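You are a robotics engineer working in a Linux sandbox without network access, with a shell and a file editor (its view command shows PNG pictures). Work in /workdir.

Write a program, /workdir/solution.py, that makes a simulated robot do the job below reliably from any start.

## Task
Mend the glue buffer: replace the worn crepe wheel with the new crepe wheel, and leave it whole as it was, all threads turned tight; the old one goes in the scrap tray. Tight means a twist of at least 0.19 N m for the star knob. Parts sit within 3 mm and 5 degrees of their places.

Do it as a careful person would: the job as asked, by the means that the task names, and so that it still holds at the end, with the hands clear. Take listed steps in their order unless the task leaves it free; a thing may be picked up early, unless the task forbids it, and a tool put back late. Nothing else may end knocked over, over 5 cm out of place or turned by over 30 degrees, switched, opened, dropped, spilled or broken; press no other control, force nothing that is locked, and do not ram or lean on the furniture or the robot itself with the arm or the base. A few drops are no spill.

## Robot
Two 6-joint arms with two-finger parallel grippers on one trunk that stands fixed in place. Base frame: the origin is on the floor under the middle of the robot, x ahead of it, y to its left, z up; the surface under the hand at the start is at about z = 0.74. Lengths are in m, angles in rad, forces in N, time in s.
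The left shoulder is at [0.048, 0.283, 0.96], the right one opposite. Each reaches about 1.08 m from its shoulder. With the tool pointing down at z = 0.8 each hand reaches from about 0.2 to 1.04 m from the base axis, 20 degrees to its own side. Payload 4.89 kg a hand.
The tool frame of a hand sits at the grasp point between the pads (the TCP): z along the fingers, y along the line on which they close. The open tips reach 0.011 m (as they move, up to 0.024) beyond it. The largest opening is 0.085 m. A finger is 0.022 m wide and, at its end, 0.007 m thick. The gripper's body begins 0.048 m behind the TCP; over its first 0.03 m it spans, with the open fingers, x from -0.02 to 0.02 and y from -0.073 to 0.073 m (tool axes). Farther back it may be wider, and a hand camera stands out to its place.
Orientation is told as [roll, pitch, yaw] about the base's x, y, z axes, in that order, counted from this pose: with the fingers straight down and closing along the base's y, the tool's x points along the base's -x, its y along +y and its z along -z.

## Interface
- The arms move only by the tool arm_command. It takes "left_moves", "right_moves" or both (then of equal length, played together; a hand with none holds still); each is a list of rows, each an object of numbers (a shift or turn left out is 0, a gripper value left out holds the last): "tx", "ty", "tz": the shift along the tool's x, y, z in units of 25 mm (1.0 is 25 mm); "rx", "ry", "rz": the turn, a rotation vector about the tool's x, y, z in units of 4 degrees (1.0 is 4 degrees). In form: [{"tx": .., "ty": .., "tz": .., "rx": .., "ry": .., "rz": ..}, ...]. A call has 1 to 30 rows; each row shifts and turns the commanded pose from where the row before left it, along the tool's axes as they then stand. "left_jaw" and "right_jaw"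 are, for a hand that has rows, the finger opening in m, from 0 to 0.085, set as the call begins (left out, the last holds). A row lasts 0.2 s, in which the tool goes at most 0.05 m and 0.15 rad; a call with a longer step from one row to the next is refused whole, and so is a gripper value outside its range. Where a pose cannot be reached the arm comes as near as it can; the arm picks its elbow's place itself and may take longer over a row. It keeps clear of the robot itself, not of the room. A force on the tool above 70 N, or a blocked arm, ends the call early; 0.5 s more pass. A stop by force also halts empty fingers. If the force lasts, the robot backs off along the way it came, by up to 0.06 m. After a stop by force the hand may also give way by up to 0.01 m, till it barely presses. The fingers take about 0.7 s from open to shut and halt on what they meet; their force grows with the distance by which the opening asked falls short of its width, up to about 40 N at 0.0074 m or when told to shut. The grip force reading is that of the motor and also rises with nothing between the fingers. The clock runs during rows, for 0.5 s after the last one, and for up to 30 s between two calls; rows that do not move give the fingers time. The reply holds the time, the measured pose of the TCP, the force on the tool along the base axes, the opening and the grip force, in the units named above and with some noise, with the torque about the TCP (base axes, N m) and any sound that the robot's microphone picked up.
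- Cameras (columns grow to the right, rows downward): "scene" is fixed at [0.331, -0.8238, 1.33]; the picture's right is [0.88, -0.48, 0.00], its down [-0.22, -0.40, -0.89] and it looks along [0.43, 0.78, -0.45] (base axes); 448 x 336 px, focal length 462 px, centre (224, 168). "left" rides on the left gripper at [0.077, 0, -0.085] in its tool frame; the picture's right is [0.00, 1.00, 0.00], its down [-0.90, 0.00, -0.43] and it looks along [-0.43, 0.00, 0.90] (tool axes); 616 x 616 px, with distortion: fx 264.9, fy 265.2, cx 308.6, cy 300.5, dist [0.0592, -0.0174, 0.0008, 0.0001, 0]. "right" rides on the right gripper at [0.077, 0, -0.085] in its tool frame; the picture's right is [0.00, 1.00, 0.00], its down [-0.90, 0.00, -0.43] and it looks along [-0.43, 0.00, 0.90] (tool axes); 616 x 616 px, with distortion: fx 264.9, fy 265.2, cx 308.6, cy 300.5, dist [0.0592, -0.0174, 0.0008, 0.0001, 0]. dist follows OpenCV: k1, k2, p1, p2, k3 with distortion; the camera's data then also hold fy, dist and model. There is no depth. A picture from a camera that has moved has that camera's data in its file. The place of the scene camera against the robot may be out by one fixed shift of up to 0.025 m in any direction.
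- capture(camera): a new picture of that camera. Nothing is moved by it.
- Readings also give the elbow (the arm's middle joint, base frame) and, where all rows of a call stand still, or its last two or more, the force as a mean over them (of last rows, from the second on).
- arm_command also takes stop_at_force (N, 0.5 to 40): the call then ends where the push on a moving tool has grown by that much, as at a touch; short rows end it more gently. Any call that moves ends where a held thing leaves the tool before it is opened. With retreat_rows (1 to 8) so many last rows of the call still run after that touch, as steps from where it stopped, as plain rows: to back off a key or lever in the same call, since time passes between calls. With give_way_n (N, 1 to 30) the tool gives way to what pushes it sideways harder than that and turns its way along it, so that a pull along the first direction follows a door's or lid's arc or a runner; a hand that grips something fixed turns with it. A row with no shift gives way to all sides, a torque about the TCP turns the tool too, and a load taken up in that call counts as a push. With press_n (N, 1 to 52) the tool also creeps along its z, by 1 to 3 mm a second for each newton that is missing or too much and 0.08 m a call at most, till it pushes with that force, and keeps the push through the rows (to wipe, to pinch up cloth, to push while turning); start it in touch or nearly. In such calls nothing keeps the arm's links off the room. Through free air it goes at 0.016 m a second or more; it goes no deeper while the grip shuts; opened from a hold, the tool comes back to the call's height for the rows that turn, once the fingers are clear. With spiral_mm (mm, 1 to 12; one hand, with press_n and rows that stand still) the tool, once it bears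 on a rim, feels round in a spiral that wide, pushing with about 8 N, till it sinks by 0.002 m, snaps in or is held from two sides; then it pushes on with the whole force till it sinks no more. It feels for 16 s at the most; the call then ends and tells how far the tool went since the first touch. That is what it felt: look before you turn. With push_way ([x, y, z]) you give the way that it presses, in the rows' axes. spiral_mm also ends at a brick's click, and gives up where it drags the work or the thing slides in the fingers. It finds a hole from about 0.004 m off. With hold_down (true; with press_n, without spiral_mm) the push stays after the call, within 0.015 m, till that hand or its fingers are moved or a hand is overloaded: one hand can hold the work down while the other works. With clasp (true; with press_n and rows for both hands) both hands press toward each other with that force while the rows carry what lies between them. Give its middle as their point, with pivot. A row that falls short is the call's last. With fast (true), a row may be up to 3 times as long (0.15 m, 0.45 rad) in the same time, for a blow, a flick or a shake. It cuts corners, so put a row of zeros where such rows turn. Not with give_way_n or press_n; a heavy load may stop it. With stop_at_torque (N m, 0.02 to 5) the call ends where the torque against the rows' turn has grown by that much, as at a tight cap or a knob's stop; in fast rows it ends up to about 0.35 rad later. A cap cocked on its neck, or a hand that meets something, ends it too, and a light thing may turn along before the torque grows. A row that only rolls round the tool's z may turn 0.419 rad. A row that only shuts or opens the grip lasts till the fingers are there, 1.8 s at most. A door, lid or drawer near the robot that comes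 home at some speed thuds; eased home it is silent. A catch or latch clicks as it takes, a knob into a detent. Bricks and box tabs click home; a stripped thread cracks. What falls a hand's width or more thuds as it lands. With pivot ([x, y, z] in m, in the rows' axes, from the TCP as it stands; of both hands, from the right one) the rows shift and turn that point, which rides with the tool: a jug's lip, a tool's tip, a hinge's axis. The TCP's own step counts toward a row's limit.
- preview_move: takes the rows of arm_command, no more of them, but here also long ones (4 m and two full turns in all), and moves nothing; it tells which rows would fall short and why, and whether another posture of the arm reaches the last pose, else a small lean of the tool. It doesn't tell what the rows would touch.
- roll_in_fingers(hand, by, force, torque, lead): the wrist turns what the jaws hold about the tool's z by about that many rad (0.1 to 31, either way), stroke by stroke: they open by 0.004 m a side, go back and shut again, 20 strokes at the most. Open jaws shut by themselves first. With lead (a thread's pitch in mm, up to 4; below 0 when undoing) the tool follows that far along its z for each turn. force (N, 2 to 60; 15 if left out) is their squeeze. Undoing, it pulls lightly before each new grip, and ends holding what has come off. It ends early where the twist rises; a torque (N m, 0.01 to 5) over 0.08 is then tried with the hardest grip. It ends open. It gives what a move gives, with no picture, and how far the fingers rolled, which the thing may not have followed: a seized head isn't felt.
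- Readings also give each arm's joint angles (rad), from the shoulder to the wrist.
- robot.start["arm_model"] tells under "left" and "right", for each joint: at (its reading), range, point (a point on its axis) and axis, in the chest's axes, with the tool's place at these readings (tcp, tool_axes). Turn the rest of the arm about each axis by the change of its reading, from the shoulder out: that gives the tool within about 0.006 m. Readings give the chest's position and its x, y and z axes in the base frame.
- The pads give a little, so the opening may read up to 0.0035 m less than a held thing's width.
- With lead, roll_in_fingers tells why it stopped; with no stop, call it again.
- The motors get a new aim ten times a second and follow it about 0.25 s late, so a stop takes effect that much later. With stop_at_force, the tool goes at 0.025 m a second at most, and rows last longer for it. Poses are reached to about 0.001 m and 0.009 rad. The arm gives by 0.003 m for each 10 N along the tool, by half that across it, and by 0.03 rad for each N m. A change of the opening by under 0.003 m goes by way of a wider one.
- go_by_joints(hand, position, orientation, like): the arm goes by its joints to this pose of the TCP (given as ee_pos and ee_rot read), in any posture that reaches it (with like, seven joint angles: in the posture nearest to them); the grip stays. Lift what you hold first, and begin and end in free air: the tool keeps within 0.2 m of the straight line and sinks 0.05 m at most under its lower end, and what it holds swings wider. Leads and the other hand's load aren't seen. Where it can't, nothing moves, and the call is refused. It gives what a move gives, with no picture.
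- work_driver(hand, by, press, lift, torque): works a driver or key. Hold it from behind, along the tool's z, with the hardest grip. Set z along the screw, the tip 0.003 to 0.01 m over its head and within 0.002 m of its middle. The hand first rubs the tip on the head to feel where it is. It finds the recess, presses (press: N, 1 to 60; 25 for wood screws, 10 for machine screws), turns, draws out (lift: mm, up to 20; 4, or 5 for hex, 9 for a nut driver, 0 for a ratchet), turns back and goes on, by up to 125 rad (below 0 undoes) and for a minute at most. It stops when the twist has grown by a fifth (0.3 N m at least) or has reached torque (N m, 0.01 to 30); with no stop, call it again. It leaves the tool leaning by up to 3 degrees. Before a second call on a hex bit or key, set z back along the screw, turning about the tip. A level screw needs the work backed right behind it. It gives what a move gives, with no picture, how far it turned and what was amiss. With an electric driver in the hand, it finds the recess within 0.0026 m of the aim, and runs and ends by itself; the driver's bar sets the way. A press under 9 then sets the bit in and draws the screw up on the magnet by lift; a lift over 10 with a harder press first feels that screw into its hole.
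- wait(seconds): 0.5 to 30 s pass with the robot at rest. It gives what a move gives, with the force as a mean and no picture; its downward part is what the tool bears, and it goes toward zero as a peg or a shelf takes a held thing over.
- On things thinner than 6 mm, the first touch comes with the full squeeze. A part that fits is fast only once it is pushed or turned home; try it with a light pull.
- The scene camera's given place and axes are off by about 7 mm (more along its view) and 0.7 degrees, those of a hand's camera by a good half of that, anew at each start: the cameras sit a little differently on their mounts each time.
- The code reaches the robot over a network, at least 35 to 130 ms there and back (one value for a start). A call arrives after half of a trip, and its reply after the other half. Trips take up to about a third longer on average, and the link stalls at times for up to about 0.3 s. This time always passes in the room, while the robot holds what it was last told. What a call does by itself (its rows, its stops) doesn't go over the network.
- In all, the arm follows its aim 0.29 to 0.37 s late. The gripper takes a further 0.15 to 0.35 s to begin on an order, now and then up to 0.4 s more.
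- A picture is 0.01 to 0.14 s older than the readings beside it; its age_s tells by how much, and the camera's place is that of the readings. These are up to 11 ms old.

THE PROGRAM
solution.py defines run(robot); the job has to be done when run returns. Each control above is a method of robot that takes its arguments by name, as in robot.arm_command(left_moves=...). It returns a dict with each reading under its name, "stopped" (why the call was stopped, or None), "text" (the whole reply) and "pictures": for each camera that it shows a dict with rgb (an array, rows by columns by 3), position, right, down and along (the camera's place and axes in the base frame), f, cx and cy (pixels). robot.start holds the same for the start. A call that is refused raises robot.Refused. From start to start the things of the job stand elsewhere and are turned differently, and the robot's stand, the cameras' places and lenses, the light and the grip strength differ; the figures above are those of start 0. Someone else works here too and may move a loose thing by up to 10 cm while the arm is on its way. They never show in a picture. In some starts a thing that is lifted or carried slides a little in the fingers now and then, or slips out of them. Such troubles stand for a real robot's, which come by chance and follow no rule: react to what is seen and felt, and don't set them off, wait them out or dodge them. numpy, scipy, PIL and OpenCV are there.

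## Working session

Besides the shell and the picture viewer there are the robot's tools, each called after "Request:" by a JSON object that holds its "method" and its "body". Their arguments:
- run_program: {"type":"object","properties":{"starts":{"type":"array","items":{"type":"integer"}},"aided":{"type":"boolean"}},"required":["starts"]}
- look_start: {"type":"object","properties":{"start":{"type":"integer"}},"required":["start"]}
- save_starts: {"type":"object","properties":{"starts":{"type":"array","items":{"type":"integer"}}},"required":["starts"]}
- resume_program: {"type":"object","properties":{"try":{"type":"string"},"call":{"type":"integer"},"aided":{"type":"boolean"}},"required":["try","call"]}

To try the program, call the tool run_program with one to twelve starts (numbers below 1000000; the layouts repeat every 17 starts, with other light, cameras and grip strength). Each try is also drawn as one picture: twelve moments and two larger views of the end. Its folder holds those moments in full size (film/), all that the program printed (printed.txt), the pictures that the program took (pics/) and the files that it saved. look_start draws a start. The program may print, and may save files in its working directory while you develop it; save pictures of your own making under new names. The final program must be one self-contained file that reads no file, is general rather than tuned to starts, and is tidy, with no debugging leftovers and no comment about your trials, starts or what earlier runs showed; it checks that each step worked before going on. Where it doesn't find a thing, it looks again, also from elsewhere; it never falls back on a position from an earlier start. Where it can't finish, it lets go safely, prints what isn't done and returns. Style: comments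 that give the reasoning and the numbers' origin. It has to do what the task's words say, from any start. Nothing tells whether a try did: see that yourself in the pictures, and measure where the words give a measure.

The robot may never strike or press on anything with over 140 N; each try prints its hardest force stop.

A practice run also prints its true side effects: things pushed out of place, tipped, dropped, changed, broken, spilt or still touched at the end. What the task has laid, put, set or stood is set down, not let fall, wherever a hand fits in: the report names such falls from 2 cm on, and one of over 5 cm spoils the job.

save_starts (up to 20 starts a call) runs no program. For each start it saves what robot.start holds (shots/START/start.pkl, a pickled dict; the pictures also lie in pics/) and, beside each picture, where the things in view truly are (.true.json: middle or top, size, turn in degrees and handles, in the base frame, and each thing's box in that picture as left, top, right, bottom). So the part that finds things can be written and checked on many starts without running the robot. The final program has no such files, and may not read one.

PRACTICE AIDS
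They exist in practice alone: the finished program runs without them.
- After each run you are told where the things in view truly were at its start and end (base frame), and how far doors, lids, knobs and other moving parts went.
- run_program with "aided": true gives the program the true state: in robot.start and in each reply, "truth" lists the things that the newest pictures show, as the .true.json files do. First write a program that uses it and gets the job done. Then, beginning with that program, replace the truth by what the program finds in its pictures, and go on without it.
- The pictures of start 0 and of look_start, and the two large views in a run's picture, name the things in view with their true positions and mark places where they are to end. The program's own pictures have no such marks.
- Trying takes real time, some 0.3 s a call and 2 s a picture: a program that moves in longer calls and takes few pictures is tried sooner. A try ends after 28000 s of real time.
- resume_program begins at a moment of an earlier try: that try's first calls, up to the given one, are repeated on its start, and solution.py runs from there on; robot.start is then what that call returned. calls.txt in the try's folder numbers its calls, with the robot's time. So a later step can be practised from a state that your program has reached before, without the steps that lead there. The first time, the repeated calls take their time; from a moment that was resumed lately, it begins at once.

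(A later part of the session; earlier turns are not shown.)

Request:
{"method": "run_program", "body": {"starts": [0,1,3,4,5,7,8,9,10,12,13,15], "aided": true}}

```text
start 0: the program ran to its end; ended at 749 s after 361 calls; force stops 0; side effects: none; picture: runs/033_start0/film.png
truly, at the start (base frame, m): new crepe wheel middle [0.657, -0.291, 0.76], turned -157.0 degrees; steel flange middle [0.7, -0.05, 0.886], turned -90.0 degrees; star knob middle [0.7, -0.05, 0.904], turned -90.0 degrees; worn crepe wheel middle [0.7, -0.05, 0.86], turned -90.0 degrees; scrap tray top [0.73, 0.222, 0.744], turned -53.0 degrees; scrap tray middle [0.73, 0.222, 0.757], turned -53.0 degrees
truly, at the end (base frame, m): new crepe wheel middle [0.7, -0.05, 0.86], turned 180.0 degrees; steel flange middle [0.7, -0.049, 0.886], turned -93.0 degrees; star knob middle [0.7, -0.05, 0.904], turned -88.0 degrees; worn crepe wheel middle [0.731, 0.222, 0.764], turned 130.0 degrees; scrap tray top [0.73, 0.222, 0.744], turned -53.0 degrees
Attempt 1: (practice) the star knob was let go.
Attempt 1: the worn wheel slipped out of the fingers.
Attempt 1: (practice) the star knob was let go.
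The wheel is changed.

start 1: the program ran to its end; ended at 765 s after 355 calls; force stops 0; side effects: none; picture: runs/033_start1/film.png
truly, at the start (base frame, m): new crepe wheel middle [0.666, -0.344, 0.76], turned 88.0 degrees; steel flange middle [0.65, -0.1, 0.886], turned -90.0 degrees; star knob middle [0.65, -0.1, 0.904], turned -90.0 degrees; worn crepe wheel middle [0.65, -0.1, 0.86], turned -90.0 degrees; scrap tray top [0.63, 0.201, 0.744], turned -53.0 degrees
truly, at the end (base frame, m): new crepe wheel middle [0.65, -0.1, 0.86], turned 180.0 degrees; steel flange middle [0.651, -0.1, 0.886], turned 67.0 degrees; star knob middle [0.65, -0.1, 0.904], turned 2.0 degrees; worn crepe wheel middle [0.631, 0.201, 0.764], turned -49.0 degrees; scrap tray top [0.63, 0.201, 0.744], turned -53.0 degrees
Attempt 1: (practice) the flange was let go.
Attempt 1: (practice) the new wheel was let go.
The wheel is changed.

start 3: the program ran to its end; ended at 983 s after 467 calls; force stops 0; side effects: none; picture: runs/033_start3/film.png
truly, at the start (base frame, m): new crepe wheel middle [0.811, -0.264, 0.76], turned 118.0 degrees; steel flange middle [0.75, -0.05, 0.886], turned -90.0 degrees; star knob middle [0.75, -0.05, 0.904], turned -90.0 degrees; worn crepe wheel middle [0.75, -0.05, 0.86], turned -90.0 degrees; scrap tray top [0.72, 0.293, 0.744], turned -58.0 degrees; scrap tray middle [0.72, 0.293, 0.757], turned -58.0 degrees
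truly, at the end (base frame, m): new crepe wheel middle [0.75, -0.051, 0.86], turned 179.0 degrees; steel flange middle [0.75, -0.051, 0.886], turned -49.0 degrees; star knob middle [0.75, -0.05, 0.904], turned 90.0 degrees; worn crepe wheel middle [0.722, 0.293, 0.764], turned -51.0 degrees; scrap tray top [0.721, 0.293, 0.744], turned -58.0 degrees
Attempt 1: the star knob slipped out of the fingers.
Attempt 1: the flange slipped out of the fingers.
Attempt 1: (practice) the new wheel was let go.
Attempt 2: the new wheel slipped out of the fingers.
Attempt 1: (practice) the star knob was let go.
The wheel is changed.

start 4: the program ran to its end; ended at 1253 s after 591 calls; force stops 0; side effects: none; picture: runs/033_start4/film.png
truly, at the start (base frame, m): new crepe wheel middle [0.807, -0.305, 0.76], turned -174.0 degrees; steel flange middle [0.85, -0.1, 0.886], turned -90.0 degrees; star knob middle [0.85, -0.1, 0.904], turned -90.0 degrees; worn crepe wheel middle [0.85, -0.1, 0.86], turned -90.0 degrees; scrap tray top [0.849, 0.214, 0.744], turned -106.0 degrees
truly, at the end (base frame, m): new crepe wheel middle [0.85, -0.1, 0.86], turned -180.0 degrees; steel flange middle [0.85, -0.1, 0.886], turned -122.0 degrees; star knob middle [0.85, -0.1, 0.904], turned 32.0 degrees; worn crepe wheel middle [0.85, 0.213, 0.764], turned 34.0 degrees; scrap tray top [0.849, 0.214, 0.744], turned -106.0 degrees
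Attempt 1: the star knob slipped out of the fingers.
Attempt 1: (practice) the worn wheel was let go.
Attempt 2: the worn wheel slipped out of the fingers.
Attempt 3: the fingers met something on their way to the worn wheel.
Attempt 4: the fingers met something on their way to the worn wheel.
Attempt 5: the fingers met something on their way to the worn wheel.
Attempt 6: the worn wheel met no level ground.
While letting go, the worn wheel met no level ground.
While letting go, the worn wheel met no level ground.
While letting go, the right hand does not reach [0.64 0.06 0.95].
Attempt 1: the new wheel slipped out of the fingers.
Attempt 2: (practice) the new wheel was let go.
Attempt 1: the flange slipped out of the fingers.
The wheel is changed.

start 5: the program ran to its end; ended at 727 s after 345 calls; force stops 0; side effects: none; picture: runs/033_start5/film.png
truly, at the start (base frame, m): new crepe wheel middle [0.677, -0.198, 0.76], turned -59.0 degrees; steel flange middle [0.8, 0.0, 0.886], turned -90.0 degrees; star knob middle [0.8, 0.0, 0.904], turned -90.0 degrees; worn crepe wheel middle [0.8, 0.0, 0.86], turned -90.0 degrees; scrap tray top [0.779, 0.392, 0.744], turned -83.0 degrees
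truly, at the end (base frame, m): new crepe wheel middle [0.8, -0.001, 0.86], turned -90.0 degrees; steel flange middle [0.8, 0.001, 0.886], turned -77.0 degrees; star knob middle [0.8, 0.0, 0.904], turned 4.0 degrees; worn crepe wheel middle [0.781, 0.391, 0.764], turned -52.0 degrees; scrap tray top [0.779, 0.391, 0.744], turned -83.0 degrees
Attempt 1: (practice) the new wheel was let go.
Attempt 1: (practice) the star knob was let go.
The wheel is changed.

start 7: the program ran to its end; ended at 900 s after 399 calls; force stops 0; side effects: none; picture: runs/033_start7/film.png
truly, at the start (base frame, m): new crepe wheel middle [0.738, -0.228, 0.76], turned -85.0 degrees; steel flange middle [0.75, -0.05, 0.886], turned -90.0 degrees; star knob middle [0.75, -0.05, 0.904], turned -90.0 degrees; worn crepe wheel middle [0.75, -0.05, 0.86], turned -90.0 degrees; scrap tray top [0.785, 0.353, 0.744], turned -103.0 degrees
truly, at the end (base frame, m): new crepe wheel middle [0.75, -0.05, 0.86], turned 0.0 degrees; steel flange middle [0.75, -0.049, 0.886], turned -26.0 degrees; star knob middle [0.75, -0.05, 0.904], turned 49.0 degrees; worn crepe wheel middle [0.787, 0.353, 0.764], turned -47.0 degrees; scrap tray top [0.785, 0.352, 0.744], turned -103.0 degrees
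Attempt 1: (practice) the flange was let go.
Attempt 1: (practice) the new wheel was let go.
The wheel is changed.

start 8: the program ran to its end; ended at 3331 s after 1088 calls; force stops 0; side effects: none; picture: runs/033_start8/film.png
truly, at the start (base frame, m): new crepe wheel middle [0.793, -0.207, 0.76], turned 41.0 degrees; steel flange middle [0.8, 0.0, 0.886], turned -90.0 degrees; star knob middle [0.8, 0.0, 0.904], turned -90.0 degrees; worn crepe wheel middle [0.8, 0.0, 0.86], turned -90.0 degrees; scrap tray top [0.895, 0.286, 0.744], turned -75.0 degrees
truly, at the end (base frame, m): new crepe wheel middle [0.793, -0.207, 0.76], turned 41.0 degrees; steel flange middle [0.8, 0.0, 0.886], turned -90.0 degrees; star knob middle [0.029, -0.193, 0.064], turned 32.0 degrees; worn crepe wheel middle [0.8, 0.0, 0.86], turned -90.0 degrees; scrap tray top [0.895, 0.286, 0.744], turned -75.0 degrees
Attempt 1: (practice) the star knob was let go.
Attempt 2: the star knob was not found within reach.
Attempt 3: the star knob was not found within reach.
Attempt 4: the star knob was not found within reach.
Attempt 5: the star knob was not found within reach.
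Attempt 6: the star knob was not found within reach.
Attempt 7: the star knob was not found within reach.
Attempt 8: the star knob was not found within reach.
Not done: take off the star knob; take off the flange; take off the worn wheel; fit the new wheel; fit the flange; screw the star knob tight; put the worn wheel in the scrap tray.

start 9: the program ran to its end; ended at 1199 s after 508 calls; force stops 0; side effects: none; picture: runs/033_start9/film.png
truly, at the start (base frame, m): new crepe wheel middle [0.59, -0.425, 0.76], turned -89.0 degrees; steel flange middle [0.75, -0.15, 0.886], turned -90.0 degrees; star knob middle [0.75, -0.15, 0.904], turned -90.0 degrees; worn crepe wheel middle [0.75, -0.15, 0.86], turned -90.0 degrees; scrap tray top [0.805, 0.189, 0.744], turned -115.0 degrees
truly, at the end (base frame, m): new crepe wheel middle [0.75, -0.15, 0.86], turned -92.0 degrees; steel flange middle [0.749, -0.15, 0.886], turned -56.0 degrees; star knob middle [0.75, -0.15, 0.904], turned 71.0 degrees; worn crepe wheel middle [0.804, 0.189, 0.764], turned -48.0 degrees; scrap tray top [0.805, 0.189, 0.744], turned -115.0 degrees
Attempt 1: (practice) the flange was let go.
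Attempt 1: (practice) the star knob was let go.
Attempt 2: the fingers met something on their way to the star knob.
Attempt 3: the star knob slipped out of the fingers.
Attempt 1: the worn wheel slipped out of the fingers.
The wheel is changed.

start 10: the program ran to its end; ended at 3746 s after 1114 calls; force stops 0; side effects: buffer worn on the floor; buffer worn was dropped, not set down; picture: runs/033_start10/film.png
truly, at the start (base frame, m): new crepe wheel middle [0.821, -0.236, 0.76], turned -59.0 degrees; steel flange middle [0.8, 0.0, 0.886], turned -90.0 degrees; star knob middle [0.8, 0.0, 0.904], turned -90.0 degrees; worn crepe wheel middle [0.8, 0.0, 0.86], turned -90.0 degrees; scrap tray top [0.775, 0.29, 0.744], turned -125.0 degrees
truly, at the end (base frame, m): new crepe wheel middle [0.821, -0.236, 0.76], turned -59.0 degrees; steel flange middle [0.59, 0.06, 0.746], turned -81.0 degrees; star knob middle [0.591, -0.061, 0.752], turned 1.0 degrees; scrap tray top [0.775, 0.29, 0.744], turned -125.0 degrees
Attempt 1: (practice) the worn wheel was let go.
Attempt 2: the worn wheel was not found within reach.
Attempt 3: the worn wheel was not found within reach.
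Attempt 4: the worn wheel was not found within reach.
Attempt 5: the worn wheel was not found within reach.
Attempt 6: the worn wheel was not found within reach.
Attempt 7: the worn wheel was not found within reach.
Attempt 8: the worn wheel was not found within reach.
Not done: take off the worn wheel; fit the new wheel; fit the flange; screw the star knob tight; put the worn wheel in the scrap tray.

start 12: the program ran to its end; ended at 594 s after 301 calls; force stops 0; side effects: none; picture: runs/033_start12/film.png
truly, at the start (base frame, m): new crepe wheel middle [0.845, -0.323, 0.76], turned 34.0 degrees; steel flange middle [0.8, -0.1, 0.886], turned -90.0 degrees; star knob middle [0.8, -0.1, 0.904], turned -90.0 degrees; worn crepe wheel middle [0.8, -0.1, 0.86], turned -90.0 degrees; scrap tray top [0.888, 0.215, 0.744], turned -87.0 degrees
truly, at the end (base frame, m): new crepe wheel middle [0.8, -0.101, 0.86], turned 89.0 degrees; steel flange middle [0.8, -0.101, 0.886], turned -67.0 degrees; star knob middle [0.8, -0.1, 0.904], turned 1.0 degrees; worn crepe wheel middle [0.889, 0.215, 0.764], turned 36.0 degrees; scrap tray top [0.888, 0.215, 0.744], turned -87.0 degrees
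Attempt 1: (practice) the worn wheel was let go.
Attempt 1: (practice) the flange was let go.
The wheel is changed.

start 13: the program ran to its end; ended at 3206 s after 998 calls; force stops 0; side effects: buffer worn on the floor; buffer worn was dropped, not set down; picture: runs/033_start13/film.png
truly, at the start (base frame, m): new crepe wheel middle [0.773, -0.197, 0.76], turned -130.0 degrees; steel flange middle [0.8, 0.0, 0.886], turned -90.0 degrees; star knob middle [0.8, 0.0, 0.904], turned -90.0 degrees; worn crepe wheel middle [0.8, 0.0, 0.86], turned -90.0 degrees; scrap tray top [0.703, 0.376, 0.744], turned -108.0 degrees
truly, at the end (base frame, m): new crepe wheel middle [0.773, -0.197, 0.76], turned -130.0 degrees; steel flange middle [0.581, 0.06, 0.746], turned -81.0 degrees; star knob middle [0.591, -0.06, 0.752], turned 1.0 degrees; scrap tray top [0.703, 0.376, 0.744], turned -108.0 degrees
Attempt 1: (practice) the worn wheel was let go.
Attempt 2: the worn wheel was not found within reach.
Attempt 3: the worn wheel was not found within reach.
Attempt 4: the worn wheel was not found within reach.
Attempt 5: the worn wheel was not found within reach.
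Attempt 6: the worn wheel was not found within reach.
Attempt 7: the worn wheel was not found within reach.
Attempt 8: the worn wheel was not found within reach.
Not done: take off the worn wheel; fit the new wheel; fit the flange; screw the star knob tight; put the worn wheel in the scrap tray.

start 15: the program ran to its end; ended at 664 s after 322 calls; force stops 0; side effects: none; picture: runs/033_start15/film.png
truly, at the start (base frame, m): new crepe wheel middle [0.646, -0.143, 0.76], turned 142.0 degrees; steel flange middle [0.8, 0.0, 0.886], turned -90.0 degrees; star knob middle [0.8, 0.0, 0.904], turned -90.0 degrees; worn crepe wheel middle [0.8, 0.0, 0.86], turned -90.0 degrees; scrap tray top [0.839, 0.333, 0.744], turned -97.0 degrees
truly, at the end (base frame, m): new crepe wheel middle [0.8, 0.0, 0.86], turned -179.0 degrees; steel flange middle [0.8, 0.0, 0.886], turned -93.0 degrees; star knob middle [0.8, 0.0, 0.904], turned -126.0 degrees; worn crepe wheel middle [0.84, 0.333, 0.764], turned -102.0 degrees; scrap tray top [0.84, 0.333, 0.744], turned -97.0 degrees
Attempt 1: (practice) the worn wheel was let go.
Attempt 1: (practice) the star knob was let go.
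The wheel is changed.
```

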